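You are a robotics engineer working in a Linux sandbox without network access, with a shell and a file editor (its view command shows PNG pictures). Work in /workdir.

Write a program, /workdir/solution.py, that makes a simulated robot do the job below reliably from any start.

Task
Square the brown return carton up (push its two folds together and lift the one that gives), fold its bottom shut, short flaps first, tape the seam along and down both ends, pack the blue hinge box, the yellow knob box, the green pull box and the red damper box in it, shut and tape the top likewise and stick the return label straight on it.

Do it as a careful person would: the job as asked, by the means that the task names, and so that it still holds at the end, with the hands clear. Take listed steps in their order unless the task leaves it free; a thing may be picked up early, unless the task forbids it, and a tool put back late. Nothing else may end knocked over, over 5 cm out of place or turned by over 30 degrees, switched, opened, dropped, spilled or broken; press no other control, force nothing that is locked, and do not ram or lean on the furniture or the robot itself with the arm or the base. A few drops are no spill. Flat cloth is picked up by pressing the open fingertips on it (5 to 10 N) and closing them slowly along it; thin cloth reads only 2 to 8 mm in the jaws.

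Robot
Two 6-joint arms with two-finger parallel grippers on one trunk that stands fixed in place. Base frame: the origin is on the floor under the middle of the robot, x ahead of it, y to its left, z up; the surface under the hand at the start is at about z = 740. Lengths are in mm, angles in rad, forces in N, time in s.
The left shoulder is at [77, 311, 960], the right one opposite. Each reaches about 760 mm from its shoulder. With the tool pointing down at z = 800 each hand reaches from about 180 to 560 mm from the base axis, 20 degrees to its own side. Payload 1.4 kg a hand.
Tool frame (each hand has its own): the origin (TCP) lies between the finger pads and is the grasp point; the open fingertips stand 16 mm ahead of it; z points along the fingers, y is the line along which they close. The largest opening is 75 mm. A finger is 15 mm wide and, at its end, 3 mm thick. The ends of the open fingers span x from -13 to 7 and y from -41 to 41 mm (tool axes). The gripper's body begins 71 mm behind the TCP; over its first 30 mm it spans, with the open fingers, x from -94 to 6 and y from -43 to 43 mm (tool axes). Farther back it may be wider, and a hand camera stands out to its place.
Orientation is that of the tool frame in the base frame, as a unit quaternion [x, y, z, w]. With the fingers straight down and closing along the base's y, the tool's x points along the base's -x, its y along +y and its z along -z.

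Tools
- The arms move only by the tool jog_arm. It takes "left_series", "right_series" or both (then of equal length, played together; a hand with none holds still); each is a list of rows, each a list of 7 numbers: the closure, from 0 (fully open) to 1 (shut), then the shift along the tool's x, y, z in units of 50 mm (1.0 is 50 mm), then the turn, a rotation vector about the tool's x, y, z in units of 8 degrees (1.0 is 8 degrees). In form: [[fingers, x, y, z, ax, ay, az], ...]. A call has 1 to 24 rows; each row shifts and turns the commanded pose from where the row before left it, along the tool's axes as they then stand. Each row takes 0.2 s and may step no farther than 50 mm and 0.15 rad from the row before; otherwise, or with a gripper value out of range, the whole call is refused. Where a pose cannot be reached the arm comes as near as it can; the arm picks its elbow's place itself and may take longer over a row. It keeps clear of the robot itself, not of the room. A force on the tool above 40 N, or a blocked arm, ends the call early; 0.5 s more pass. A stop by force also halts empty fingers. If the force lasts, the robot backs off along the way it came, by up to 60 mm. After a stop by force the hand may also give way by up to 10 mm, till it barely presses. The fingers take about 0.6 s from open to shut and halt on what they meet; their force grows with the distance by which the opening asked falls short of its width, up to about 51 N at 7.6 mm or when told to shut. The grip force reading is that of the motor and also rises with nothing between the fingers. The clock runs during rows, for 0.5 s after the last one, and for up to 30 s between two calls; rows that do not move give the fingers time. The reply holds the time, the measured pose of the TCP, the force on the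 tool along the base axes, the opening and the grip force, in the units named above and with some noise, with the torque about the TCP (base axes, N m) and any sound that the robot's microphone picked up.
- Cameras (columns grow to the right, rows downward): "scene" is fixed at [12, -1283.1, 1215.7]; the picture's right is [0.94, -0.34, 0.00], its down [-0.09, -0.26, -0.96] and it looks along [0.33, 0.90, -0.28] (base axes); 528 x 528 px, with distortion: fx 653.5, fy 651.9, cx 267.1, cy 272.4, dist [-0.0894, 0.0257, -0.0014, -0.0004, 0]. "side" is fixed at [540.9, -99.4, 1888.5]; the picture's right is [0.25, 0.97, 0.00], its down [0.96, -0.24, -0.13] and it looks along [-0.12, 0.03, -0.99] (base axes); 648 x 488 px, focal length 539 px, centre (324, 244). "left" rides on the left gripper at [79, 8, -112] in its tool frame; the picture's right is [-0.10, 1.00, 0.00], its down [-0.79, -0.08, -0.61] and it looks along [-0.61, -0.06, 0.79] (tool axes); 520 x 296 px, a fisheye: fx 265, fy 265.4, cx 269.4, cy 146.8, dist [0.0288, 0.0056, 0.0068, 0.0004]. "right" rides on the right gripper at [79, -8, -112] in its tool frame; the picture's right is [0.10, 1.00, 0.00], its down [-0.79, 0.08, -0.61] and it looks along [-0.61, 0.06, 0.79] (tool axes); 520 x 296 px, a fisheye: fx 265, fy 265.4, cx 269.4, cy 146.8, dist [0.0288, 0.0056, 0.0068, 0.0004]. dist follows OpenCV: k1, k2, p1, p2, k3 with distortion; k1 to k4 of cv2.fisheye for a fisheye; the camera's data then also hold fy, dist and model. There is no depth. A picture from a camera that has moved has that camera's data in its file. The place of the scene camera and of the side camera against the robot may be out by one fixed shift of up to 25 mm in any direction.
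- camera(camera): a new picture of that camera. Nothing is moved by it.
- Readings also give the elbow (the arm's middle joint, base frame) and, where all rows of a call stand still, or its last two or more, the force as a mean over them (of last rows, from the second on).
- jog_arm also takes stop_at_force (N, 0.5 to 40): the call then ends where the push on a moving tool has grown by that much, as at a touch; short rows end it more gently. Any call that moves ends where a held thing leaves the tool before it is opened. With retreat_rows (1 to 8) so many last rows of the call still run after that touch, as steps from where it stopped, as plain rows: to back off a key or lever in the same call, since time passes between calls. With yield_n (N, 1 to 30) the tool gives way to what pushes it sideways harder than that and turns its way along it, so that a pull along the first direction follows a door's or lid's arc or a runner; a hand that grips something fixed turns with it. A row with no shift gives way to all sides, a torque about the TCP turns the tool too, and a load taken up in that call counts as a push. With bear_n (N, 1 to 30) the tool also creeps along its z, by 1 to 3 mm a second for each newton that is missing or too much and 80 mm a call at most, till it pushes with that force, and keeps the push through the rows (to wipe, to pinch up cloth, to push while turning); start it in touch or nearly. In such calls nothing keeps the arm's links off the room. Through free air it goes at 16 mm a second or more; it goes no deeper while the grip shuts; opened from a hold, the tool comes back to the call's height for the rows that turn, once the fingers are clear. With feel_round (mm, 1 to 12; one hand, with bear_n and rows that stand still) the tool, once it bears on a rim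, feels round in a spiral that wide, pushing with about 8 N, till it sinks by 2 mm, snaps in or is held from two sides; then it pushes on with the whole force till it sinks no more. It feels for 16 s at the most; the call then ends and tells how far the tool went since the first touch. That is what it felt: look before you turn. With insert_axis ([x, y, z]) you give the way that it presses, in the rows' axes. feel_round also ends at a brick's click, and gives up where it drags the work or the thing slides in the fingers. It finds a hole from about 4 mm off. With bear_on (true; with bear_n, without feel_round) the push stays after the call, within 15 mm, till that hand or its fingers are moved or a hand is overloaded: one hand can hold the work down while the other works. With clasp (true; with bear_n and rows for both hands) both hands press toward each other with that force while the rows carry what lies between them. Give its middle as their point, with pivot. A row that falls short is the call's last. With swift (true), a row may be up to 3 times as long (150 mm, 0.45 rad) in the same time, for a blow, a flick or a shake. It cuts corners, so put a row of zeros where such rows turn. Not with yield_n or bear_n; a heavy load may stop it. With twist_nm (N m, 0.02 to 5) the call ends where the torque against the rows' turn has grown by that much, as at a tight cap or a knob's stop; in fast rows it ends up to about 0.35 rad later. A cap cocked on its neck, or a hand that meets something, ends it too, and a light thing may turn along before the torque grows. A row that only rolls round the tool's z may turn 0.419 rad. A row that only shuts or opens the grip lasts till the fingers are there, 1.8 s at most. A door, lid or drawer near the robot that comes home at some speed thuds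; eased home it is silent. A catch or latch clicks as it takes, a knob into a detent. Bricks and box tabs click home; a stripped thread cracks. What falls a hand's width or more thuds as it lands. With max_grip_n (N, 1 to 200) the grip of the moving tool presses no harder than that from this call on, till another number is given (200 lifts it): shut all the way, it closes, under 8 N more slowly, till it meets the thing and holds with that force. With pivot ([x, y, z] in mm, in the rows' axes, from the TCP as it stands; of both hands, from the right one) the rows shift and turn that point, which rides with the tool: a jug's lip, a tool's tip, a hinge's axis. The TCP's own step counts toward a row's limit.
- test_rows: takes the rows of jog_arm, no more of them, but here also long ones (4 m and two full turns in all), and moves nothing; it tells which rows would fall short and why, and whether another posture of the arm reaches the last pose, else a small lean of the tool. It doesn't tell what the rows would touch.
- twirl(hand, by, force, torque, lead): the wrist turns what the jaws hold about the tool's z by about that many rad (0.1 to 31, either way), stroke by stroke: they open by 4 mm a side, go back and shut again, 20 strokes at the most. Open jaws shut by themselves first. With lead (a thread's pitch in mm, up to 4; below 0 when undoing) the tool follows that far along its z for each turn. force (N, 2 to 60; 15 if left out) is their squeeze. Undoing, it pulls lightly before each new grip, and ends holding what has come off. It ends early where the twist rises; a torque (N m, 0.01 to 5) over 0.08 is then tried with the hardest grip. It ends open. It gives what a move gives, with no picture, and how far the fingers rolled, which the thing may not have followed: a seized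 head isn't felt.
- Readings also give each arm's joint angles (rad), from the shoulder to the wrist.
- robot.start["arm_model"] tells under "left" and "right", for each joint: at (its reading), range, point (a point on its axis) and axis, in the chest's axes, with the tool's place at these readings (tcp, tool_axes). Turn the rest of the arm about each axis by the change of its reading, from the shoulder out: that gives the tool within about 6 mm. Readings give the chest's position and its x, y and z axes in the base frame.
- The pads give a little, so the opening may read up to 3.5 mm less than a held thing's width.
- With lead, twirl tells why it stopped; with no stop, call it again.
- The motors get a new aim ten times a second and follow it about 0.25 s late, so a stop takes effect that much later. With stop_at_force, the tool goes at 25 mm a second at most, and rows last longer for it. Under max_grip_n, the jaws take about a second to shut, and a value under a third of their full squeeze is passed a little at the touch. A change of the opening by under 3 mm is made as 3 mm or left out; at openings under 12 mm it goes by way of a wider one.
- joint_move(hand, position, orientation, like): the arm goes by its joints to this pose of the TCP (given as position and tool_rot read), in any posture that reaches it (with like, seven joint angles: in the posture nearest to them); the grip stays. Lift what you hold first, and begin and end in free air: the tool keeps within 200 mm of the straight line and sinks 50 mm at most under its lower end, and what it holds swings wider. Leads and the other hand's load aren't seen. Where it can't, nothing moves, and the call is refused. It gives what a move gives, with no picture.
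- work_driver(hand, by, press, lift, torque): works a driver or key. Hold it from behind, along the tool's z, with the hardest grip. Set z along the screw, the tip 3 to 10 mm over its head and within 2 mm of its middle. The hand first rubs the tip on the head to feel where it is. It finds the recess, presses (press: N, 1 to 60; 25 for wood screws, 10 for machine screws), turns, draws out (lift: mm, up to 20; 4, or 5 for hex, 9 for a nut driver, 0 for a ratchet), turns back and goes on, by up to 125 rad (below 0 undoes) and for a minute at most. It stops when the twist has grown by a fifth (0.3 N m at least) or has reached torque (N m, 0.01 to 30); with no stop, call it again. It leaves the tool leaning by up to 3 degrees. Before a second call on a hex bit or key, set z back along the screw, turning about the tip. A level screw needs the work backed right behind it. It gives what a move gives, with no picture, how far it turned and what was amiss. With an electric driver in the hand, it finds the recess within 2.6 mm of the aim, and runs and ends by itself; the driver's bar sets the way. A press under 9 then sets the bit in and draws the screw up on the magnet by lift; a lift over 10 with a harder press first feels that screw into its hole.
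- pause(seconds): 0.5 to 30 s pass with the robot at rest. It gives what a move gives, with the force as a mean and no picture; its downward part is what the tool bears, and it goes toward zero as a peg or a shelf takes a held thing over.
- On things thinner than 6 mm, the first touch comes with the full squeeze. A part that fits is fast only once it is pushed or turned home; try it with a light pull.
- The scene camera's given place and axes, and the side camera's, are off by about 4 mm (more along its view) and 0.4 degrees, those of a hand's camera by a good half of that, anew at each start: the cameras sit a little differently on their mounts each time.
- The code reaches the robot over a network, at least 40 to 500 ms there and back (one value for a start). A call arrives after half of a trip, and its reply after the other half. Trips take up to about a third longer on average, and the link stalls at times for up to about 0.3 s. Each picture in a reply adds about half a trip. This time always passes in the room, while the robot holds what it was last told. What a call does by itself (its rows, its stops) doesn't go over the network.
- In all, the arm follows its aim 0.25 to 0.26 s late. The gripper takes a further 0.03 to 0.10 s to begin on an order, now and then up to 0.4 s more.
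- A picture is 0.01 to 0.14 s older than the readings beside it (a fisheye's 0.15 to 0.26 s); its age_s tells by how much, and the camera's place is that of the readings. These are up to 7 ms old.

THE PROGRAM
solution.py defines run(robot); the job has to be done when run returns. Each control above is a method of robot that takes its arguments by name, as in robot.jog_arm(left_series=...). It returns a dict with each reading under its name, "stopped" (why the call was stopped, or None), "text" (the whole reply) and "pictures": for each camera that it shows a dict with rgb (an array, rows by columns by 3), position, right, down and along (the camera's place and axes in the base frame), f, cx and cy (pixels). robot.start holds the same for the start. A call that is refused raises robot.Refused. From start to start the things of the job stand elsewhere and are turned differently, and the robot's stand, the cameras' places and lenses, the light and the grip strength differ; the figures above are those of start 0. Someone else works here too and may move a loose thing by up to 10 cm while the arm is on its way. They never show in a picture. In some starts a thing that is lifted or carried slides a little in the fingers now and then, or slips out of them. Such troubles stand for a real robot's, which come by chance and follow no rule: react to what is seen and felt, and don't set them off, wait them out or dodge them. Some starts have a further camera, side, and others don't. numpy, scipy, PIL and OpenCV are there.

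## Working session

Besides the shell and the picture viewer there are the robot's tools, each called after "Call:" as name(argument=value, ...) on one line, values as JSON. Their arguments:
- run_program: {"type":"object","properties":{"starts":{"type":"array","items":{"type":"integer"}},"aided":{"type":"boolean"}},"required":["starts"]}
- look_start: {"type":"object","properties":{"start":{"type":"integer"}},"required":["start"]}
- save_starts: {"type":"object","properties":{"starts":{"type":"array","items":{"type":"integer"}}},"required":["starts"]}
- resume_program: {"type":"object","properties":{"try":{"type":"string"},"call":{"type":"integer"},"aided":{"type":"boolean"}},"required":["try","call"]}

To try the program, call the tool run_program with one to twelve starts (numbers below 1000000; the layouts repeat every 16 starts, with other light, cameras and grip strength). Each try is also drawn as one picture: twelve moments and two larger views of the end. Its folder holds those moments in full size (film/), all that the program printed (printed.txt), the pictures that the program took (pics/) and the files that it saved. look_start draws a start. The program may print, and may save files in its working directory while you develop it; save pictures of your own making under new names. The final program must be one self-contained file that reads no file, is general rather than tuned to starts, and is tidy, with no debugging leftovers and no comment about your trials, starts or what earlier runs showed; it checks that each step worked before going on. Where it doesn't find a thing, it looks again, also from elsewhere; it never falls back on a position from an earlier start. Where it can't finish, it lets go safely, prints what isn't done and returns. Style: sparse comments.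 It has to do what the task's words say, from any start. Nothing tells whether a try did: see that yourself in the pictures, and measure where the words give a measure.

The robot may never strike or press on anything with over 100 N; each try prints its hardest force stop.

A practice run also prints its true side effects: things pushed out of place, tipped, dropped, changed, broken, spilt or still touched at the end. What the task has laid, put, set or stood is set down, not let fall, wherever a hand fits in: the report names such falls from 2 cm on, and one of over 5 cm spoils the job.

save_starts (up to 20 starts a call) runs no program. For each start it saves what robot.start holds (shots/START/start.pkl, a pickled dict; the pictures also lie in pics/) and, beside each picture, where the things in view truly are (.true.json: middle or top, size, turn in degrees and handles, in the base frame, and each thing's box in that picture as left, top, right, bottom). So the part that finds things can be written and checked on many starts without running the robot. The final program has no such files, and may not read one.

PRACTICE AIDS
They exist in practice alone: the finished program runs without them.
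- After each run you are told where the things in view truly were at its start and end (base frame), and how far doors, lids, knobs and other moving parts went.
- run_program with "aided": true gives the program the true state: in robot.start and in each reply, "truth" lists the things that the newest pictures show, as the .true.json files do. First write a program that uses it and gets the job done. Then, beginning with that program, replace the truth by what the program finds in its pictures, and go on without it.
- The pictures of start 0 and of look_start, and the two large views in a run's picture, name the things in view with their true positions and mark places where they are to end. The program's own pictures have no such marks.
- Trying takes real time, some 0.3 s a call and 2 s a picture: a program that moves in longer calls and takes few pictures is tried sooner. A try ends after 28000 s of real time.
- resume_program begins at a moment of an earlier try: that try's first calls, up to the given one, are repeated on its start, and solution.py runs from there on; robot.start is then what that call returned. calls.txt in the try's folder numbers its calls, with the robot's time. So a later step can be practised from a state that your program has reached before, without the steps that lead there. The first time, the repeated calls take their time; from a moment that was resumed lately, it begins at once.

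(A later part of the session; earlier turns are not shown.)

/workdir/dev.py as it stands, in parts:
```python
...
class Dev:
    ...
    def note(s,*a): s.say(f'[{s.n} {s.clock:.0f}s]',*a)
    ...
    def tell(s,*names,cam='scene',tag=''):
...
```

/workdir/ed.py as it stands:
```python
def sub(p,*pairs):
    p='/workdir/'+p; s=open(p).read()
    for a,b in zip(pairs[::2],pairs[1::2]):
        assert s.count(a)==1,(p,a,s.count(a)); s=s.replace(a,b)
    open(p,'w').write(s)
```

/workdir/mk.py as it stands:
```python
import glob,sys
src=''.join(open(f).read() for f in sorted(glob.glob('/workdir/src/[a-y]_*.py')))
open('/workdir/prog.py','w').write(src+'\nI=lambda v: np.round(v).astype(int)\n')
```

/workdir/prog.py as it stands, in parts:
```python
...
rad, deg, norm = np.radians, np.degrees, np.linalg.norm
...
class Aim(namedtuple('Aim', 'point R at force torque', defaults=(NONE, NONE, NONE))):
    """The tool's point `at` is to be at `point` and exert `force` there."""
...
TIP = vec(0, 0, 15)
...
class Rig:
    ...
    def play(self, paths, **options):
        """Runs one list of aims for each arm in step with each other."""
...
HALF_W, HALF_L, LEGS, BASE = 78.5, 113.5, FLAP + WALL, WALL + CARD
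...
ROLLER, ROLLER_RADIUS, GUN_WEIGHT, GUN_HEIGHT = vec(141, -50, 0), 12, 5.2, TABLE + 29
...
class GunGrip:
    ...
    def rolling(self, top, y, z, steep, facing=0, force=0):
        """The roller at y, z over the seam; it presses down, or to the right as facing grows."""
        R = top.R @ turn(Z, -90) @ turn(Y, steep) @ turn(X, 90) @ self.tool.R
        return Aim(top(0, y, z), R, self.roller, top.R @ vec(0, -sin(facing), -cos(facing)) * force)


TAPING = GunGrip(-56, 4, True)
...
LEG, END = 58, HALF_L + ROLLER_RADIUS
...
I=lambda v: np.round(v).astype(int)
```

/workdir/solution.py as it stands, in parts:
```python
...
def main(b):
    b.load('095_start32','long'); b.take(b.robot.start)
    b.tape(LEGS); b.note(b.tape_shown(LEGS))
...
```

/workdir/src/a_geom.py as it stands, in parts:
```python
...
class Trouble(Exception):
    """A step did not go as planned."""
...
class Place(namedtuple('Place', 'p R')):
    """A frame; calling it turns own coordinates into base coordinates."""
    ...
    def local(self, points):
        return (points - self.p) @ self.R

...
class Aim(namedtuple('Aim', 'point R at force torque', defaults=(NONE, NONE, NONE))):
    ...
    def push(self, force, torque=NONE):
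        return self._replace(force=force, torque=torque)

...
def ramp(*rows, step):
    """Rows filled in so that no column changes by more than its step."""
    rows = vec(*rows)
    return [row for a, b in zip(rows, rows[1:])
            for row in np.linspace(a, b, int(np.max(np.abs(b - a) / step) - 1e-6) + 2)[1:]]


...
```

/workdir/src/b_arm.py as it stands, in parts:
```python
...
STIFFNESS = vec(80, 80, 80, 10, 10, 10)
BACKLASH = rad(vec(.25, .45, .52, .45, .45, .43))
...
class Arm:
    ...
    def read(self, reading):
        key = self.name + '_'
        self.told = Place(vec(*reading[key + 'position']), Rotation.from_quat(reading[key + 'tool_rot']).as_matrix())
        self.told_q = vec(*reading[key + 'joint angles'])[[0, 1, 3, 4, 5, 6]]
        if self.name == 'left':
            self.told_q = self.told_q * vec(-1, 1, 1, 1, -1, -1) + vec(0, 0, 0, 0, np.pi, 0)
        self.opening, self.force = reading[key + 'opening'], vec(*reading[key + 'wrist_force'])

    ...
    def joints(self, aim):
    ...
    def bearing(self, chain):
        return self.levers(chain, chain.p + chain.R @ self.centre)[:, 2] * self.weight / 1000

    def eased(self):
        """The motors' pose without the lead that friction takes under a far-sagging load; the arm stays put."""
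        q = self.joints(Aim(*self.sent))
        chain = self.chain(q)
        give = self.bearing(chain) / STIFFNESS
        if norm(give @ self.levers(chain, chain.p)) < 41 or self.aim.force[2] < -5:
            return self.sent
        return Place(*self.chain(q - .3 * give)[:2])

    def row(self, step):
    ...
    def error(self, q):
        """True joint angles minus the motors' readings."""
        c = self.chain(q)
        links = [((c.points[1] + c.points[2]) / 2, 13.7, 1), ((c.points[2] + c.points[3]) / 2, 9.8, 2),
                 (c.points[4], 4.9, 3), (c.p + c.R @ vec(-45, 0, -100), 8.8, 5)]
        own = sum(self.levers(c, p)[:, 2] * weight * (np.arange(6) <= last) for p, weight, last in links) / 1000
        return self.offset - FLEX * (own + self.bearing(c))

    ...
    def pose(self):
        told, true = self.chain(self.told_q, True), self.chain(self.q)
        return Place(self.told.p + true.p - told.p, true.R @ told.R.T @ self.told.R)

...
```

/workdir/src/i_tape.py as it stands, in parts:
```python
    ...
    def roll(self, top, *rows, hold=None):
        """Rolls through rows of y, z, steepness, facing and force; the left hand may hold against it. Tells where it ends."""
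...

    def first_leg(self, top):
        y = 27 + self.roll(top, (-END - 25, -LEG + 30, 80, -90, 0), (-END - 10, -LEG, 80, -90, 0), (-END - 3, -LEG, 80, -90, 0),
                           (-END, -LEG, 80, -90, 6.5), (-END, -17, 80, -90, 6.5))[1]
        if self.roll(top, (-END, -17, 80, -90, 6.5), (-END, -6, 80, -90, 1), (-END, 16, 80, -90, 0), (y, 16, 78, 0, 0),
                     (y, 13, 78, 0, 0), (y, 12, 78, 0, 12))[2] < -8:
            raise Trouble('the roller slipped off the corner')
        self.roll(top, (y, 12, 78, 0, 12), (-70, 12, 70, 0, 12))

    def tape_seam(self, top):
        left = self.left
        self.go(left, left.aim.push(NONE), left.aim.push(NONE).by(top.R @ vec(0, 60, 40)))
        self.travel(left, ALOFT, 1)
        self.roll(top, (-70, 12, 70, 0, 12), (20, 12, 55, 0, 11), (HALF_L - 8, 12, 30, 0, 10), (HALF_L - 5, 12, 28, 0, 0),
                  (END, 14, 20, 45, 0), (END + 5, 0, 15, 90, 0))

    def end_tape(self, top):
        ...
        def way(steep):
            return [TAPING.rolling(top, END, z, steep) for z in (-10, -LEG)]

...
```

```bash
cd /workdir && sed -E 's/ +/ /g' runs/100_start32/log.txt | awk '/^ m/{printf "%s ", $2; next}{print ""; print substr($0,1,140)}' | grep -v '^$'; grep '^  m' runs/100_start32/log.txt | sed -E 's/ +/ /g' | sed -n 3,34p
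```

```text
[465 875s] off [-6.2 -5.3 1.6]
[477 891s] found gun [ 315 -400 -80] err [-3 -1 0] q87
[481 901s] found gun hover [ 318 -403 -80] err [ 1 -5 0] q82
[485 906s] gun r [ 290 -347 763] miss [-1 0 -1] [0 0 0] F [ 0 0 -1] o 22
35 6 
[491 916s] hub 7943 0.09
[494 925s] flattened l [418 -74 913] miss [ 8 -7 7] [-2 -2 0] F [-1 2 20] o 37
[495 925s] carton [ 354 -102 866] yaw -84 tilt 90 | bb 90 bt 2 fb 90 lb 94 lw 92 rb 94 rw 92 | red tape gun [ 453 -306 1090] -81.0 91
9 17 13 12 11 13 8 10 7 2 
[506 938s] heard: rip
9 2 
[508 940s] heard: rip
2 2 11 
[511 944s] heard: rip
8 
[511 944s] roller [ 0 -120 -17] [-126 -17 80 -90 6] [ 1.7 0.2 -1.1] [0. 0. 0.]
5 2 7 6 11 7 7 8 15 16 10 13 34 
[525 959s] heard: rip
21 21 11 -2 
[528 962s] roller [ -2 -92 8] [-93 12 78 0 12] [ 1. -0.3 0. ] [0. 0. 0.]
0 11 8 
[531 964s] roller [ -4 -77 8] [-70 12 70 0 12] [1.6 0.7 0. ] [0. 0. 0.]
[534 972s] heard: rip
21 
[535 973s] heard: rip
18 24 
[537 975s] heard: rip
21 24 
[539 977s] heard: rip
30 30 
[541 978s] heard: rip
25 30 
[543 980s] heard: rip
26 34 
[545 982s] heard: rip
36 32 
[547 984s] heard: rip
35 37 
[549 986s] heard: rip
35 33 35 
[552 988s] heard: rip
32 25 37 38 36 32 38 36 38 28 30 
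[562 998s] roller [ 0 131 -1] [130 0 15 90 0] [ 0.8 -0.7 -0.8] [0. 0. 0.]
23 30 35 34 30 
[567 1002s] roller [ -1 131 -9] [130 -10 0 90 0] [ 0.7 -0.4 -0.7] [0. 0. 0.]
[567 1002s] hold [ 0. 20. 0.] [ 56 -10 -82]
[573 1012s] hold l [420 -69 917] miss [ 5 -2 4] [ 0 -1 1] F [-2 0 10] o 0
[574 1012s] carton [ 353 -102 866] yaw -84 tilt 90 | bb 90 bt 2 fb 90 lb 94 lw 92 rb 94 rw 92 | red tape gun [398 174 967] -84.0 91
13 17 
[578 1015s] heard: rip
27 17 25 15 
[582 1019s] heard: rip
15 18 
[584 1020s] heard: rip
19 23 15 28 32 33 
[589 1025s] roller [ 6 131 -61] [126 -58 0 90 0] [ 1.1 -0.3 -1.2] [ 3.4 -2.1 0. ]
[589 1025s] hold l [426 -71 917] miss [-1 0 3] [0 0 0] F [-4 2 10] o 0
[590 1025s] carton [ 358 -103 866] yaw -84 tilt 90 | bb 90 bt 2 fb 90 ft -3 lb 94 lw 92 rb 94 rw 92 | red tape gun [400 175 917] -83.0 91
[594 1036s] heard: snap
41 29 34 24 
[621 1086s] shell [431 -91 6 2 90 86 88 95] err [-1 0 0 0 0 -8 -2 0] q55
[621 1086s] tape [100 100 100]
[621 1086s] 1.0
 m 9 [-1 -1 33] [ 0 0 -3] [ -2 -148 -29] [0 0 0]
 m 17 [ 0 -1 32] [ 1 -1 -4] [ -2 -145 -35] [0 0 0]
 m 13 [ 0 -2 30] [ 1 0 -3] [ 0 -142 -39] [0 0 0]
 m 12 [ 0 0 31] [ 0 0 -3] [ 0 -142 -46] [ 1 0 -1]
 m 11 [ 0 0 32] [ 0 0 -3] [ 0 -139 -53] [ 1 0 -1]
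 m 13 [ 1 -1 31] [ 0 -1 -3] [ 0 -135 -58] [1 0 0]
 m 8 [ 2 0 35] [ 1 0 -3] [ -2 -129 -59] [ 1 0 -1]
 m 10 [ 1 11 38] [ 0 -3 -4] [ -1 -125 -57] [ 2 0 -1]
 m 7 [-3 22 43] [ 0 -5 -3] [ 0 -123 -59] [ 3 0 -2]
 m 2 [-6 32 48] [ 1 -5 -4] [ 0 -120 -59] [ 2 0 -2]
 m 9 [-8 31 53] [ 1 -7 -6] [ 1 -120 -51] [ 2 0 -1]
 m 2 [-8 30 54] [ 1 -6 -6] [ 0 -120 -46] [ 2 0 -1]
 m 2 [-9 30 53] [ 2 -6 -5] [ 1 -120 -37] [1 0 0]
 m 2 [-9 30 51] [ 1 -5 -5] [ 1 -119 -29] [1 0 0]
 m 11 [-9 29 54] [ 1 -7 -6] [ -3 -120 -26] [ 1 0 -1]
 m 8 [-9 29 53] [ 0 -6 -6] [ 0 -120 -17] [ 2 0 -1]
 m 5 [-7 21 50] [ 2 -4 -6] [ 0 -121 -13] [ 2 0 -1]
 m 2 [-5 11 48] [ 1 -3 -4] [ -1 -122 -11] [ 2 0 -1]
 m 7 [-3 3 48] [-1 -1 -6] [ -2 -124 -9] [ 2 0 -1]
 m 6 [-4 1 43] [ 1 0 -4] [ 2 -123 3] [ 2 0 -1]
 m 11 [-4 -1 44] [ 1 0 -6] [ 0 -122 5] [ 2 0 -1]
 m 7 [-4 -2 43] [ 1 0 -5] [ 0 -122 11] [ 2 0 -1]
 m 7 [-4 -2 45] [ 2 0 -5] [ 0 -123 14] [ 2 0 -1]
 m 8 [-2 -2 39] [ 0 -1 -4] [ 2 -118 16] [ 2 0 -1]
 m 15 [-1 -1 39] [-1 0 -6] [ 0 -109 17] [ 1 0 -1]
 m 16 [-1 -1 38] [-2 -2 -5] [ 1 -101 17] [ 1 0 -1]
 m 10 [-2 -2 39] [-1 -1 -4] [ 0 -92 15] [ 1 0 -1]
 m 13 [-1 -1 30] [-1 -1 -3] [ 0 -92 12] [0 0 0]
 m 34 [ 1 -1 7] [ 0 0 -3] [ 0 -92 11] [0 0 0]
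 m 21 [ 1 0 -14] [ 0 -1 1] [ -1 -92 10] [0 0 0]
 m 21 [ 1 0 -21] [ 0 -1 3] [ -1 -92 10] [0 0 0]
 m 11 [ 1 -1 -42] [0 0 5] [ -1 -92 9] [0 0 0]
```

```bash
cd /workdir && grep '^  m' runs/100_start32/log.txt | sed -E 's/ +/ /g' | sed -n 35,42p; for r in 097_start47 098_start47 099_start32; do echo == $r; grep -v 'heard\|found\|carton' runs/$r/log.txt | sed -E 's/ +/ /g' | cut -c1-110 | tail -42; done | head -130
```

```text
 m -2 [ -1 -3 -63] [ 0 -1 7] [ -2 -92 8] [1 0 0]
 m 0 [ 0 2 -50] [0 0 5] [ -2 -91 8] [1 0 0]
 m 11 [ 1 5 -45] [ 0 -3 5] [ -4 -85 8] [1 0 0]
 m 8 [ 1 8 -39] [ 0 -1 4] [ -4 -77 8] [1 0 0]
 m 21 [ 0 6 -35] [-1 -2 6] [ -1 -60 9] [2 1 0]
 m 18 [ 1 6 -32] [-1 -2 4] [ -1 -51 9] [2 1 0]
 m 24 [ 2 6 -29] [-1 -2 5] [ -1 -41 9] [2 1 0]
 m 21 [ 2 6 -26] [ 0 -2 4] [ 1 -31 10] [2 0 0]
== 097_start47
 0x4 lag [-6 -4 90] stopped in row 4 (right hand): the arm was blocked
 up5 lag [-8 -3 87] stopped in row 1 (right hand): the arm was blocked
 up12 lag [-8 -4 87] stopped in row 1 (right hand): the arm was blocked
 up30 lag [-10 -3 87] stopped in row 1 (right hand): the arm was blocked
 dn12 lag [-4 -3 40] 
 up5x6 lag [-11 -3 88] stopped in row 6 (right hand): the arm was blocked
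 up20x3 lag [-14 -4 88] stopped in row 3 (right hand): the arm was blocked
 0x4 swift lag [-7 -3 78] stopped in row 4 (right hand): the arm was blocked
 up12 swift lag [-8 -3 87] stopped in row 1 (right hand): the arm was blocked
 up5x4 saf lag [-9 -3 87] stopped in row 4 (right hand): the arm was blocked
 up5x4 yield lag [-9 -3 87] stopped in row 4 (right hand): the arm was blocked
 up12 yield lag [-8 -2 90] stopped in row 1 (right hand): the arm was blocked
POSE 520 sag 58 lag [-4 -3 50] rot 9.2 None
 0x1 lag [-4 -4 85] stopped in row 1 (right hand): the arm was blocked
 0x2 lag [-6 -5 91] stopped in row 2 (right hand): the arm was blocked
 0x4 lag [-7 -4 94] stopped in row 4 (right hand): the arm was blocked
 up5 lag [-11 -4 91] stopped in row 1 (right hand): the arm was blocked
 up12 lag [-11 -4 92] stopped in row 1 (right hand): the arm was blocked
 up30 lag [-13 -4 93] stopped in row 1 (right hand): the arm was blocked
 dn12 lag [-6 -4 79] stopped in row 1 (right hand): the arm was blocked
 up5x6 lag [-13 -4 91] stopped in row 6 (right hand): the arm was blocked
 up20x3 lag [-15 -4 91] stopped in row 3 (right hand): the arm was blocked
 0x4 swift lag [-8 -3 80] stopped in row 4 (right hand): the arm was blocked
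 up12 swift lag [-11 -3 92] stopped in row 1 (right hand): the arm was blocked
 up5x4 saf lag [-11 -4 91] stopped in row 4 (right hand): the arm was blocked
 up5x4 yield lag [-12 -3 91] stopped in row 4 (right hand): the arm was blocked
 up12 yield lag [-10 -4 94] stopped in row 1 (right hand): the arm was blocked
POSE 570 sag 61 lag [-4 -3 51] rot 9.3 None
 0x1 lag [-4 -4 86] stopped in row 1 (right hand): the arm was blocked
 0x2 lag [-6 -4 93] stopped in row 2 (right hand): the arm was blocked
 0x4 lag [-8 -4 96] stopped in row 4 (right hand): the arm was blocked
 up5 lag [-10 -4 98] stopped in row 1 (right hand): the arm was blocked
 up12 lag [-12 -4 96] stopped in row 1 (right hand): the arm was blocked
 up30 lag [-14 -5 97] stopped in row 1 (right hand): the arm was blocked
 dn12 lag [-9 -4 82] stopped in row 1 (right hand): the arm was blocked
 up5x6 lag [-14 -4 97] stopped in row 6 (right hand): the arm was blocked
 up20x3 lag [-16 -5 94] stopped in row 3 (right hand): the arm was blocked
 0x4 swift lag [-9 -4 82] stopped in row 4 (right hand): the arm was blocked
 up12 swift lag [-11 -3 98] stopped in row 1 (right hand): the arm was blocked
 up5x4 saf lag [-13 -3 95] stopped in row 4 (right hand): the arm was blocked
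 up5x4 yield lag [-13 -3 97] stopped in row 4 (right hand): the arm was blocked
 up12 yield lag [-12 -3 99] stopped in row 1 (right hand): the arm was blocked
== 098_start47
[390 707s] gun r [ 300 -352 762] miss [-1 0 0] [0 0 0] F [-2 0 0] o 22
[398 717s] stopped in row 1 (right hand): the arm was blocked; the commanded pose is now the measured one
[398 717s] at r [ -2 -30 142 -9 81 -28] p [ 428 -311 1059] told [ 433 -307 1087] sent [ 437 -305 1160] F [ 1 0
== 099_start32
[465 875s] off [-6.2 -5.3 1.6]
[485 907s] gun r [ 291 -348 764] miss [-2 1 -2] [0 0 0] F [ 0 0 -1] o 22
[499 922s] hub 7768 0.09
[502 932s] flattened l [415 -75 912] miss [11 -6 9] [-2 -2 0] F [-1 3 21] o 37
jm 0 0.9 lag [-3 -1 40] [ 0 0 -3]
jm 25 0.9 lag [-7 -1 53] [ 1 0 -6]
jm 12 1.0 lag [-5 -1 39] [ 1 0 -3]
jm 12 0.8 lag [-5 -1 40] [ 1 -1 -4]
jm 12 0.9 lag [-5 -1 40] [-1 1 -2]
jm 6 0.9 lag [-3 0 39] [ 0 1 -4]
jm 0 0.9 lag [-3 -1 38] [ 2 1 -3]
jm 0 0.9 lag [-3 -1 39] [ 0 0 -4]
jm 6 0.9 lag [-3 -1 46] [-1 0 -5]
jm 12 0.9 lag [-5 0 51] [ 0 0 -6]
jm 12 0.8 lag [-5 -1 51] [ 0 0 -5]
 m 6 [-4 1 39] [-1 -1 -4] [ 7 -147 -26]
 m 2 [-2 0 39] [ 0 0 -2] [ 2 -143 -36]
 m 11 [-2 1 35] [-1 -1 -4] [ 2 -141 -41]
 m 5 [-1 0 38] [-1 -1 -3] [ 0 -138 -53]
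 m 8 [ 0 0 35] [ 0 0 -3] [ 0 -135 -56]
 m 6 [ 1 1 40] [ 0 -1 -4] [ -1 -129 -58]
 m 8 [-2 11 44] [-1 -3 -4] [ 0 -125 -59]
 m 5 [-5 22 49] [ 0 -5 -4] [ 1 -123 -59]
 m 8 [-9 32 54] [ 0 -8 -5] [ 1 -121 -59]
 m 4 [-10 29 61] [ 2 -7 -7] [ -1 -120 -53]
 m 0 [-10 29 62] [ 2 -6 -6] [ -2 -120 -46]
[530 956s] at r [ 19 -22 149 -33 102 -11] p [ 444 -215 1049] told [ 442 -211 1071] sent [ 432 -177 1166] F [ 0
 m 42 [0 0 0] [ 0 0 -3] [ -28 -132 -69]
```

```bash
cd /workdir && python3 - <<'E'
from ed import sub
sub('src/b_arm.py','''    def eased(self):
        """The motors' pose without the lead that friction takes under a far-sagging load; the arm stays put."""
        q = self.joints(Aim(*self.sent))
        chain = self.chain(q)
        give = self.bearing(chain) / STIFFNESS
        if norm(give @ self.levers(chain, chain.p)) < 41 or self.aim.force[2] < -5:
            return self.sent
        return Place(*self.chain(q - .3 * give)[:2])
''','''    def give(self, chain, aim):
        """How far the joints yield to the load and the aim's force."""
        levers = self.levers(chain, chain.p + chain.R @ aim.at)
        return (levers @ aim.force / 1000 + chain.axes @ aim.torque + self.bearing(chain)) / STIFFNESS

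    def eased(self):
        """The motors' pose with a long lead shortened by what the joints' friction bears; the arm stays put."""
        q = self.joints(Aim(*self.sent))
        chain = self.chain(q)
        up = self.levers(chain, chain.p)[:, 2]
        lead, soft = self.give(chain, self.aim) @ up, up / STIFFNESS
        if self.weight < GUN_WEIGHT or abs(lead) < 41:
            return self.sent
        return Place(*self.chain(q - 22 * np.sign(lead) * soft / (soft @ up))[:2])
''','''        c = self.chain(q)
        torque = self.levers(c, aim.point) @ aim.force / 1000 + c.axes @ aim.torque + self.bearing(c)
        q = q - self.error(q) + torque / STIFFNESS + BACKLASH * self.play
''','''        q = q - self.error(q) + self.give(self.chain(q), aim) + BACKLASH * self.play
''')
sub('src/i_tape.py','(y, 13, 78, 0, 0), (y, 12, 78, 0, 12))[2]','(y, 13, 78, 0, 0), (y, 12, 78, 0, 10))[2]','self.roll(top, (y, 12, 78, 0, 12), (-70','self.roll(top, (y, 12, 78, 0, 10), (-70')
E
python3 mk.py; sed -i "s/095_start32/095_start47/" solution.py
```

```text
(no output)
```

Call:
resume_program(try="095_start47", call=371, aided=true)

```text
start 47: the program ran to its end; ended at 738 s after 41 calls; force stops 0; side effects: return carton back bottom is still touched; return carton front bottom is still touched; rc gun is still touched; picture: runs/101_start47/film.png
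truly, at the start (base frame, mm): blue hinge box middle [363.0, 513.0, 759.0], turned -101.0 degrees; brown return carton inside top [395.0, 160.0, 818.0], turned -90.0 degrees; yellow knob box middle [456.0, 558.0, 759.0], turned 101.0 degrees; green pull box middle [642.0, 350.0, 755.0], turned -172.0 degrees; red damper box middle [511.0, 418.0, 754.0], turned 86.0 degrees; return label middle [525.0, -355.0, 815.0], turned -90.0 degrees; brown return carton back bottom flap middle [351.0, 10.0, 751.0], turned to 0.0 degrees (shut 90.0, open 0.0); brown return carton right bottom flap middle [355.0, -25.0, 744.0], turned to -0.0 degrees (shut 90.0, open 0.0); brown return carton back wall middle [440.0, 10.0, 751.0], turned to 178.0 degrees (shut 90.0, open 0.0); brown return carton right wall middle [440.0, -25.0, 744.0], turned to 2.0 degrees (shut 90.0, open 0.0); brown return carton front bottom flap middle [351.0, 160.0, 742.0], turned to 0.0 degrees (shut 90.0, open 0.0); brown return carton left bottom flap middle [355.0, 195.0, 748.0], turned to 0.0 degrees (shut 90.0, open 0.0); brown return carton back top flap middle [529.0, 10.0, 751.0], turned to 0.0 degrees (shut 90.0, open 0.0); brown return carton right top flap middle [525.0, -25.0, 744.0], turned to -0.0 degrees (shut 90.0, open 0.0); brown return carton left wall middle [440.0, 195.0, 748.0], turned to 2.0 degrees (shut 90.0, open 0.0); red tape gun middle [474.0, -206.0, 769.0], turned 10.0 degrees
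truly, at the end (base frame, mm): brown return carton middle [374.0, -97.0, 866.0], turned -84.0 degrees; blue hinge box middle [363.0, 513.0, 759.0], turned -101.0 degrees; brown return carton inside top [450.0, -88.0, 911.0], turned -84.0 degrees; yellow knob box middle [456.0, 558.0, 759.0], turned 101.0 degrees; green pull box middle [642.0, 350.0, 755.0], turned -172.0 degrees; red damper box middle [511.0, 418.0, 754.0], turned 86.0 degrees; return label middle [525.0, -355.0, 815.0], turned -90.0 degrees; brown return carton front bottom flap middle [411.0, -92.0, 924.0], turned to 80.2 degrees (shut 90.0, open 0.0); brown return carton back bottom flap middle [489.0, -84.0, 923.0], turned to 81.6 degrees (shut 90.0, open 0.0); brown return carton left bottom flap middle [442.0, -15.0, 911.0], turned to 93.4 degrees (shut 90.0, open 0.0); red tape gun middle [450.0, -239.0, 985.0], turned -108.0 degrees; brown return carton right bottom flap middle [458.0, -162.0, 911.0], turned to 93.2 degrees (shut 90.0, open 0.0); brown return carton left wall middle [438.0, 23.0, 866.0], turned to 89.7 degrees (shut 90.0, open 0.0); brown return carton right wall middle [463.0, -199.0, 866.0], turned to 89.7 degrees (shut 90.0, open 0.0); brown return carton front top flap middle [374.0, -97.0, 778.0], turned to 0.0 degrees (shut 90.0, open 0.0); brown return carton left top flap middle [438.0, 23.0, 782.0], turned to 0.0 degrees (shut 90.0, open 0.0)
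truly, parts that move: brown return carton back bottom flap turns from 90 (shut) to 0 (open) degrees: 0 at the start, 0 to 90.5 on the way, 81.6 at the end; brown return carton right bottom flap turns from 90 (shut) to 0 (open) degrees: -0 at the start, -0 to 93.2 on the way, 93.2 at the end; brown return carton back wall turns from 90 (shut) to 0 (open) degrees: 178 at the start, 89.9 to 178 on the way, 90.3 at the end; brown return carton right wall turns from 90 (shut) to 0 (open) degrees: 2 at the start, 2 to 90.1 on the way, 89.7 at the end; brown return carton front bottom flap turns from 90 (shut) to 0 (open) degrees: 0 at the start, 0 to 90.3 on the way, 80.2 at the end; brown return carton left bottom flap turns from 90 (shut) to 0 (open) degrees: 0 at the start, 0 to 93.4 on the way, 93.4 at the end; brown return carton back top flap turns from 90 (shut) to 0 (open) degrees: 0 at the start, 0 to 0.4 on the way, 0.4 at the end; brown return carton right top flap turns from 90 (shut) to 0 (open) degrees: -0 at the start, -0 to -0 on the way, -0 at the end
```

```bash
cd /workdir && sed -E 's/ +/ /g' runs/101_start47/log.txt | grep -v 'heard: rip' | awk '/^ m/{printf "%s ", $2; next}{print ""; print substr($0,1,140)}' | grep -v '^$'; grep '^  m' runs/101_start47/log.txt | sed -E 's/ +/ /g; s/\[ /[/g' | sed -n 2,38p
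```

```text
[371 683s] off [-4.1 2.3 1.6]
[383 698s] found gun [ 326 -404 -80] err [-3 1 0] q70
[386 703s] found gun hover [ 328 -408 -80] err [-1 -3 0] q79
[390 708s] gun r [ 300 -352 761] miss [-1 0 1] [0 0 0] F [-1 0 0] o 22
30 9 
[396 718s] hub 6638 0.08
[399 726s] flattened l [419 -64 914] miss [ 9 -9 7] [-2 -2 0] F [-1 1 19] o 37
[400 726s] carton [355 -93 866] yaw -83 tilt 90 | bb 90 fb 90 lb 93 lw 90 rb 93 rw 90 | red tape gun [ 450 -303 1080] -83.9 90
10 14 17 12 16 10 15 13 8 5 
[411 738s] stopped in row 2 (right hand): the arm was blocked; the commanded pose is now the measured one
[411 738s] at r [ 21 -18 151 -40 105 -11] p [ 446 -211 1039] told [ 445 -205 1066] sent [ 437 -168 1148] F [ 0 0 -3] o 22
[412 738s] carton [358 -98 866] yaw -84 tilt 90 | bb 82 fb 80 lb 93 lw 90 rb 93 rw 90
41 
[412 738s] ^^^^^^^^^^^^^^^^^^^^^^^^^^^^^^^^^^^^^^^^^^^^^^^^^^^^^^^^^^^^^^^^^^^^^
 (-END, -LEG, 80, -90, 6.5), (-END, -17, 80, -90, 6.5))[1]
 ^^^^^^^^^^^^^^^^^^^^^^^^^^^^^^^^^^^^^^^^^^^^^^^^^^^^^^
 File "/workdir/prog.py", line 1576, in roll
 self.follow(paths, free=True)
 ~~~~~~~~~~~^^^^^^^^^^^^^^^^^^
 File "/workdir/prog.py", line 456, in follow
 self.play({arm: [aim.push(aim.force + pull[arm], aim.torque)] for arm, aim in aims.items()})
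 ~~~~~~~~~^^^^^^^^^^^^^^^^^^^^^^^^^^^^^^^^^^^^^^^^^^^^^^^^^^^^^^^^^^^^^^^^^^^^^^^^^^^^^^^^^^^
 File "solution.py", line 6, in play
 try: super().play(paths,**o)
 ~~~~~~~~~~~~^^^^^^^^^^^
 File "/workdir/prog.py", line 415, in play
 raise (Miss if let_go else Trouble)(reply['stopped'])
prog.Trouble: stopped in row 2 (right hand): the arm was blocked; the commanded pose is now the measured one
 m 9 [-5 1 38] [1 0 -4] [-6 -220 14] [0 0 0]
 m 10 [0 0 32] [-1 0 -3] [-7 -150 -35] [0 0 0]
 m 14 [0 1 31] [0 -1 -3] [-6 -147 -40] [0 0 0]
 m 17 [-1 2 31] [0 -1 -4] [-3 -145 -43] [1 0 0]
 m 12 [-1 1 32] [0 -1 -3] [-1 -141 -48] [1 0 0]
 m 16 [0 2 32] [-1 0 -4] [-1 -139 -53] [1 0 0]
 m 10 [-1 1 31] [1 0 -2] [0 -135 -58] [1 0 0]
 m 15 [1 1 37] [0 -1 -5] [-3 -129 -60] [0 0 1]
 m 13 [-1 12 40] [0 -3 -5] [1 -125 -57] [1 0 0]
 m 8 [-3 23 43] [0 -5 -4] [2 -124 -56] [1 0 0]
 m 5 [-7 34 46] [0 -5 -5] [3 -122 -55] [1 0 0]
 m 41 [0 0 0] [0 0 -3] [-25 -134 -79] [0 0 0]
```

```bash
cd /workdir && python3 - <<'E'
from ed import sub
s=open('src/i_tape.py').read()
a=s.index('    def first_leg'); b=s.index('    def tape_seam')
s=s[:a]+'''    def first_leg(self, top):
        """Rolls up the right end in one stroke and hops round the corner; the left hand shows if the carton gives way."""
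        left, right = self.arms
        self.roll(top, (-END - 25, -LEG + 30, 80, -90, 0), (-END - 10, -LEG, 80, -90, 0), (-END - 3, -LEG, 80, -90, 0))
        before = top.local(left.pose(TIP))[1]
        stroke = [TAPING.rolling(top, -END, z, 80, -90, force)
                  for z, force in ramp((-LEG, 0), (-LEG, 6.5), (-17, 6.5), (-6, 1), (16, 0), step=(6, 1.7))]
        self.play({right: [aim.push(aim.force + right.pull) for aim in stroke]})
        y = 33 - END + max(top.local(left.pose(TIP))[1] - before, 0)
        self.note('stroke', I(top.local(right.pose(TAPING.roller))), y); self.tell()
        if self.roll(top, (-END, 7, 80, -90, 0), (-END, 17, 80, -90, 0), (y, 16, 78, 0, 0), (y, 13, 78, 0, 0), (y, 12, 78, 0, 10))[2] < -8:
            raise Trouble('the roller slipped off the corner')
        self.roll(top, (y, 12, 78, 0, 10), (-70, 12, 70, 0, 12))

'''+s[b:]
s=s.replace("(-END, 7, 80, -90, 0), (-END, 17, 80, -90, 0)","(-END, 16, 80, -90, 0), (-END, 17, 80, -90, 0)")
open('src/i_tape.py','w').write(s)
E
python3 mk.py
```

```text
(no output)
```

Call:
resume_program(try="095_start47", call=371, aided=true)

```text
start 47: the program ran to its end; ended at 866 s after 141 calls; force stops 0; side effects: none; picture: runs/102_start47/film.png
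truly, at the start (base frame, mm): blue hinge box middle [363.0, 513.0, 759.0], turned -101.0 degrees; brown return carton inside top [395.0, 160.0, 818.0], turned -90.0 degrees; yellow knob box middle [456.0, 558.0, 759.0], turned 101.0 degrees; green pull box middle [642.0, 350.0, 755.0], turned -172.0 degrees; red damper box middle [511.0, 418.0, 754.0], turned 86.0 degrees; return label middle [525.0, -355.0, 815.0], turned -90.0 degrees; brown return carton back bottom flap middle [351.0, 10.0, 751.0], turned to 0.0 degrees (shut 90.0, open 0.0); brown return carton right bottom flap middle [355.0, -25.0, 744.0], turned to -0.0 degrees (shut 90.0, open 0.0); brown return carton back wall middle [440.0, 10.0, 751.0], turned to 178.0 degrees (shut 90.0, open 0.0); brown return carton right wall middle [440.0, -25.0, 744.0], turned to 2.0 degrees (shut 90.0, open 0.0); brown return carton front bottom flap middle [351.0, 160.0, 742.0], turned to 0.0 degrees (shut 90.0, open 0.0); brown return carton left bottom flap middle [355.0, 195.0, 748.0], turned to 0.0 degrees (shut 90.0, open 0.0); brown return carton back top flap middle [529.0, 10.0, 751.0], turned to 0.0 degrees (shut 90.0, open 0.0); brown return carton right top flap middle [525.0, -25.0, 744.0], turned to -0.0 degrees (shut 90.0, open 0.0); brown return carton left wall middle [440.0, 195.0, 748.0], turned to 2.0 degrees (shut 90.0, open 0.0); red tape gun middle [474.0, -206.0, 769.0], turned 10.0 degrees
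truly, at the end (base frame, mm): brown return carton middle [369.0, -98.0, 866.0], turned -83.0 degrees; blue hinge box middle [363.0, 513.0, 759.0], turned -101.0 degrees; brown return carton inside top [446.0, -89.0, 911.0], turned -83.0 degrees; yellow knob box middle [456.0, 558.0, 759.0], turned 101.0 degrees; green pull box middle [642.0, 350.0, 755.0], turned -172.0 degrees; red damper box middle [511.0, 418.0, 754.0], turned 86.0 degrees; return label middle [525.0, -355.0, 815.0], turned -90.0 degrees; brown return carton front bottom flap middle [407.0, -93.0, 917.0], turned to 90.5 degrees (shut 90.0, open 0.0); brown return carton left bottom flap middle [437.0, -15.0, 911.0], turned to 93.7 degrees (shut 90.0, open 0.0); brown return carton back bottom flap middle [484.0, -84.0, 917.0], turned to 90.5 degrees (shut 90.0, open 0.0); brown return carton right bottom flap middle [454.0, -162.0, 911.0], turned to 93.7 degrees (shut 90.0, open 0.0); brown return carton left wall middle [433.0, 23.0, 866.0], turned to 90.0 degrees (shut 90.0, open 0.0); brown return carton right wall middle [459.0, -200.0, 866.0], turned to 90.0 degrees (shut 90.0, open 0.0); brown return carton front top flap middle [371.0, -98.0, 778.0], turned to 1.8 degrees (shut 90.0, open 0.0); brown return carton back wall middle [522.0, -79.0, 866.0], turned to 90.0 degrees (shut 90.0, open 0.0); brown return carton left top flap middle [433.0, 23.0, 782.0], turned to 0.0 degrees (shut 90.0, open 0.0)
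truly, parts that move: brown return carton back bottom flap turns from 90 (shut) to 0 (open) degrees: 0 at the start, 0 to 90.6 on the way, 90.5 at the end; brown return carton right bottom flap turns from 90 (shut) to 0 (open) degrees: -0 at the start, -0 to 93.7 on the way, 93.7 at the end; brown return carton back wall turns from 90 (shut) to 0 (open) degrees: 178 at the start, 89.9 to 178 on the way, 90 at the end; brown return carton right wall turns from 90 (shut) to 0 (open) degrees: 2 at the start, 2 to 90.1 on the way, 90 at the end; brown return carton front bottom flap turns from 90 (shut) to 0 (open) degrees: 0 at the start, 0 to 90.6 on the way, 90.5 at the end; brown return carton left bottom flap turns from 90 (shut) to 0 (open) degrees: 0 at the start, 0 to 93.7 on the way, 93.7 at the end; brown return carton back top flap turns from 90 (shut) to 0 (open) degrees: 0 at the start, 0 to 2.9 on the way, 0.4 at the end; brown return carton right top flap turns from 90 (shut) to 0 (open) degrees: -0 at the start, -0 to -0 on the way, -0 at the end
```

```bash
cd /workdir && sed -E 's/ +/ /g' runs/102_start47/log.txt | grep -v 'heard: rip' | awk '/^ m/{printf "%s ", $2; next}{print ""; print substr($0,1,140)}' | grep -v '^$'; grep '^  m' runs/102_start47/log.txt | sed -E 's/ +/ /g; s/\[ /[/g' | sed -n 9,24p
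```

```text
[371 683s] off [-4.1 2.3 1.6]
[383 698s] found gun [ 326 -404 -80] err [-3 1 0] q69
[386 703s] found gun hover [ 328 -407 -80] err [-1 -2 0] q79
[390 708s] gun r [ 300 -352 762] miss [-1 0 0] [0 0 0] F [-2 1 0] o 22
32 8 
[396 718s] hub 7048 0.07
[399 726s] flattened l [418 -63 912] miss [ 9 -10 8] [-2 -2 0] F [ 0 2 20] o 37
[400 726s] carton [356 -93 866] yaw -83 tilt 90 | bb 90 fb 90 lb 94 lw 90 rb 93 rw 90 | red tape gun [ 450 -303 1081] -83.9 90
13 12 15 14 10 8 8 
[407 734s] roller [ -1 -129 -59] [-128 -58 80 -90 0] [0.8 0.1 0.3] [0. 0. 0.]
4 
[408 738s] stroke [ 0 -125 17] -92.5
[409 738s] carton [356 -93 866] yaw -83 tilt 90 | bb 90 fb 90 lb 94 lw 90 rb 93 rw 90
6 15 14 7 8 21 15 32 17 8 
[419 748s] roller [ -2 -92 9] [-92 12 78 0 10] [1.1 0.2 0. ] [0. 0. 0.]
8 9 21 
[422 750s] roller [ 0 -71 10] [-70 12 70 0 12] [1. 0.8 0. ] [0. 0. 0.]
21 18 19 22 25 23 26 25 23 24 31 31 33 31 31 27 32 33 36 30 30 37 41 31 32 36 34 32 30 
[453 781s] roller [ 0 131 -1] [130 0 15 90 0] [ 0.1 -0.3 -0.7] [0. 0. 0.]
34 30 30 43 33 
[458 785s] roller [ -1 129 -10] [130 -10 0 90 0] [ 0.2 0.2 -0.6] [0. 0. 0.]
[458 785s] hold [-0. 20. 0.] [ 70 -12 -71]
[464 794s] hold l [423 -61 917] miss [ 4 -2 4] [-1 -1 0] F [-2 2 12] o 0
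[465 794s] carton [355 -93 866] yaw -83 tilt 90 | bb 90 bt 2 fb 91 lb 94 lw 90 rb 94 rw 90 | red tape gun [395 180 966] -83.9 91
10 24 34 26 19 15 23 18 19 24 24 28 30 21 
[480 806s] roller [ 8 128 -63] [126 -58 0 90 0] [ 0.9 0.1 -0.6] [ 1.1 -2.8 0. ]
[480 806s] hold l [426 -76 917] miss [ 0 13 4] [3 0 1] F [ 1 1 10] o 0
[481 806s] carton [353 -99 866] yaw -83 tilt 90 | bb 90 bt 2 fb 91 ft 2 lb 94 lw 90 rb 94 rw 90 | red tape gun [401 179 914] -82.9 91
[485 817s] heard: snap
42 33 30 26 
[512 866s] shell [430 -90 7 0 93 87 90 88] err [ 0 -1 0 0 3 -7 0 -6] q53
[512 866s] tape [100 100 100]
[512 866s] 1.0
 m 8 [1 2 37] [0 -1 -4] [-1 -129 -59] [0 0 1]
 m 4 [-4 -2 42] [0 0 -4] [0 -125 17] [1 0 0]
 m 6 [-4 -2 42] [0 0 -4] [0 -125 18] [1 0 0]
 m 15 [-2 0 37] [-1 -2 -4] [3 -119 19] [1 0 0]
 m 14 [-2 0 38] [-1 -2 -5] [1 -109 16] [1 0 0]
 m 7 [-2 0 38] [0 -1 -4] [0 -101 15] [0 0 0]
 m 8 [-2 0 37] [0 0 -3] [0 -93 16] [0 0 1]
 m 21 [-1 0 28] [-1 -1 -4] [0 -93 13] [0 0 1]
 m 15 [-1 2 22] [0 0 -2] [-1 -94 12] [0 0 1]
 m 32 [2 2 0] [1 -1 0] [-2 -92 11] [0 0 0]
 m 17 [2 3 -21] [-1 -1 1] [-3 -92 10] [1 0 0]
 m 8 [1 3 -42] [0 -1 5] [-2 -92 9] [1 0 0]
 m 8 [1 5 -36] [0 -1 3] [-2 -90 9] [1 0 0]
 m 9 [0 8 -37] [-1 -2 4] [-1 -85 9] [1 0 0]
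 m 21 [1 9 -18] [-1 -2 2] [0 -71 10] [1 1 0]
 m 21 [0 7 -37] [-1 -2 6] [-1 -59 9] [1 1 0]
```

```bash
cd /workdir && python3 - <<'E'
from ed import sub
s=open('src/i_tape.py').read()
a=s.index('    def first_leg'); b=s.index('    def tape_seam')
s=s[:a]+'''    def first_leg(self, top):
        """Rolls up the right end and hops round the corner in one stroke, since the arm is at its softest there."""
        right, y = self.right, 23 - HALF_L
        self.roll(top, (-END - 25, -LEG + 30, 80, -90, 0), (-END - 10, -LEG, 80, -90, 0), (-END - 3, -LEG, 80, -90, 0))
        stroke = [TAPING.rolling(top, *row) for row in ramp(
            (-END, -LEG, 80, -90, 0), (-END, -LEG, 80, -90, 6.5), (-END, -17, 80, -90, 6.5), (-END, -6, 80, -90, 1),
            (-END, 18, 80, -90, 0), (y, 18, 78, 0, 0), (y, 12, 78, 0, 6), step=(12, 8.5, 3, 90, 2.2))]
        self.play({right: [aim.push(aim.force + right.pull) for aim in stroke]})
        self.note('stroke', len(stroke), I(top.local(right.pose(TAPING.roller)))); self.tell()
        if self.roll(top, (y, 12, 78, 0, 6), (y, 12, 78, 0, 9))[2] < -8:
            raise Trouble('the roller slipped off the corner')
        self.roll(top, (y, 12, 78, 0, 9), (-70, 12, 70, 0, 12))

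'''+s[b:]
open('src/i_tape.py','w').write(s)
E
python3 mk.py; python3 -c "
from dev import *
y=23-HALF_L
print(len(ramp((-END, -LEG, 80, -90, 0), (-END, -LEG, 80, -90, 6.5), (-END, -17, 80, -90, 6.5), (-END, -6, 80, -90, 1),(-END, 18, 80, -90, 0), (y, 18, 78, 0, 0), (y, 12, 78, 0, 6), step=(12, 8.5, 3, 90, 2.2))))"; sed -n 1,60p t10.py; ls runs/095_start36 runs/095_start41 | grep -v '^ck_' | head -60 | tr '\n' ' '
```

```text
20
from t8 import *
import sv
def views(run,pat,i=-1):
    d=pickle.load(open(sorted(glob.glob(f'/workdir/runs/{run}*/views_*{pat}.pkl'))[i],'rb')); return d
def fromdump(d):
    r=t7.R(); r.start=pickle.load(open('shots/0/start.pkl','rb')); b=Aid(r); b.say=lambda *a:print(*a)
    for k in ('T','room','places','table','carton'): setattr(b,k,d[k])
    return b
if __name__=='__main__':
    d=views('080_start24','survey'); b=fromdump(d); V=d['views']; print(b.T['label feeder']['centre'],b.T['label feeder']['yaw'],b.table.p,b.table.yaw, b.inside_table(b.T['label feeder']['centre']))
    for v in V: v.hide(b.blocks('feeder'))
    L=LOOKS['feeder']; m=mosaic(V,L.level,L.likeness)
    for v in V: v.hide([])
    rgb=np.dstack([mosaic(V,70,lambda t,i=i:np.exp((t@np.linalg.inv(TONES))[...,i])*150) for i in range(3)])
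    sv.grid([rgb[::-1,::-1],(m*200+40*(b.inside_table(GRID)>-20))[::-1,::-1]],2,1.3)
runs/095_start36: calls.txt film film.png log.txt pics printed.txt shot_0139_scene.pkl shot_0177_scene.pkl shot_0213_scene.pkl shot_0251_scene.pkl solution.py views_0112_survey.pkl views_0125_gun.pkl views_0128_gun_hover.pkl views_0164_gun.pkl views_0167_gun_hover.pkl views_0202_gun.pkl views_0205_gun_hover.pkl views_0238_gun.pkl views_0241_gun_hover.pkl  runs/095_start41: calls.txt film film.png log.txt pics printed.txt shot_0220_scene.pkl shot_0279_scene.pkl shot_0283_scene.pkl shot_0309_scene.pkl shot_0313_scene.pkl shot_0343_scene.pkl shot_0363_scene.pkl shot_0368_scene.pkl shot_0371_scene.pkl shot_0375_scene.pkl shot_0379_scene.pkl shot_0436_scene.pkl shot_0517_scene.pkl shot_0533_scene.pkl shot_0761_scene.pkl shot_0767_scene.pkl solution.py views_0113_survey.pkl views_0126_gun.pkl views_0129_gun_hover.pkl views_0157_carton.pkl views_0177_carton.pkl views_0197_carton.pkl views_0203_carton_hover.pkl views_0243_lying.pkl views_0272_rim.pkl views_0303_rim.pkl views_0333_rim.pkl views_0399_rim.pkl views_0412_gun.pkl views_0415_gun_hover.pkl 
```

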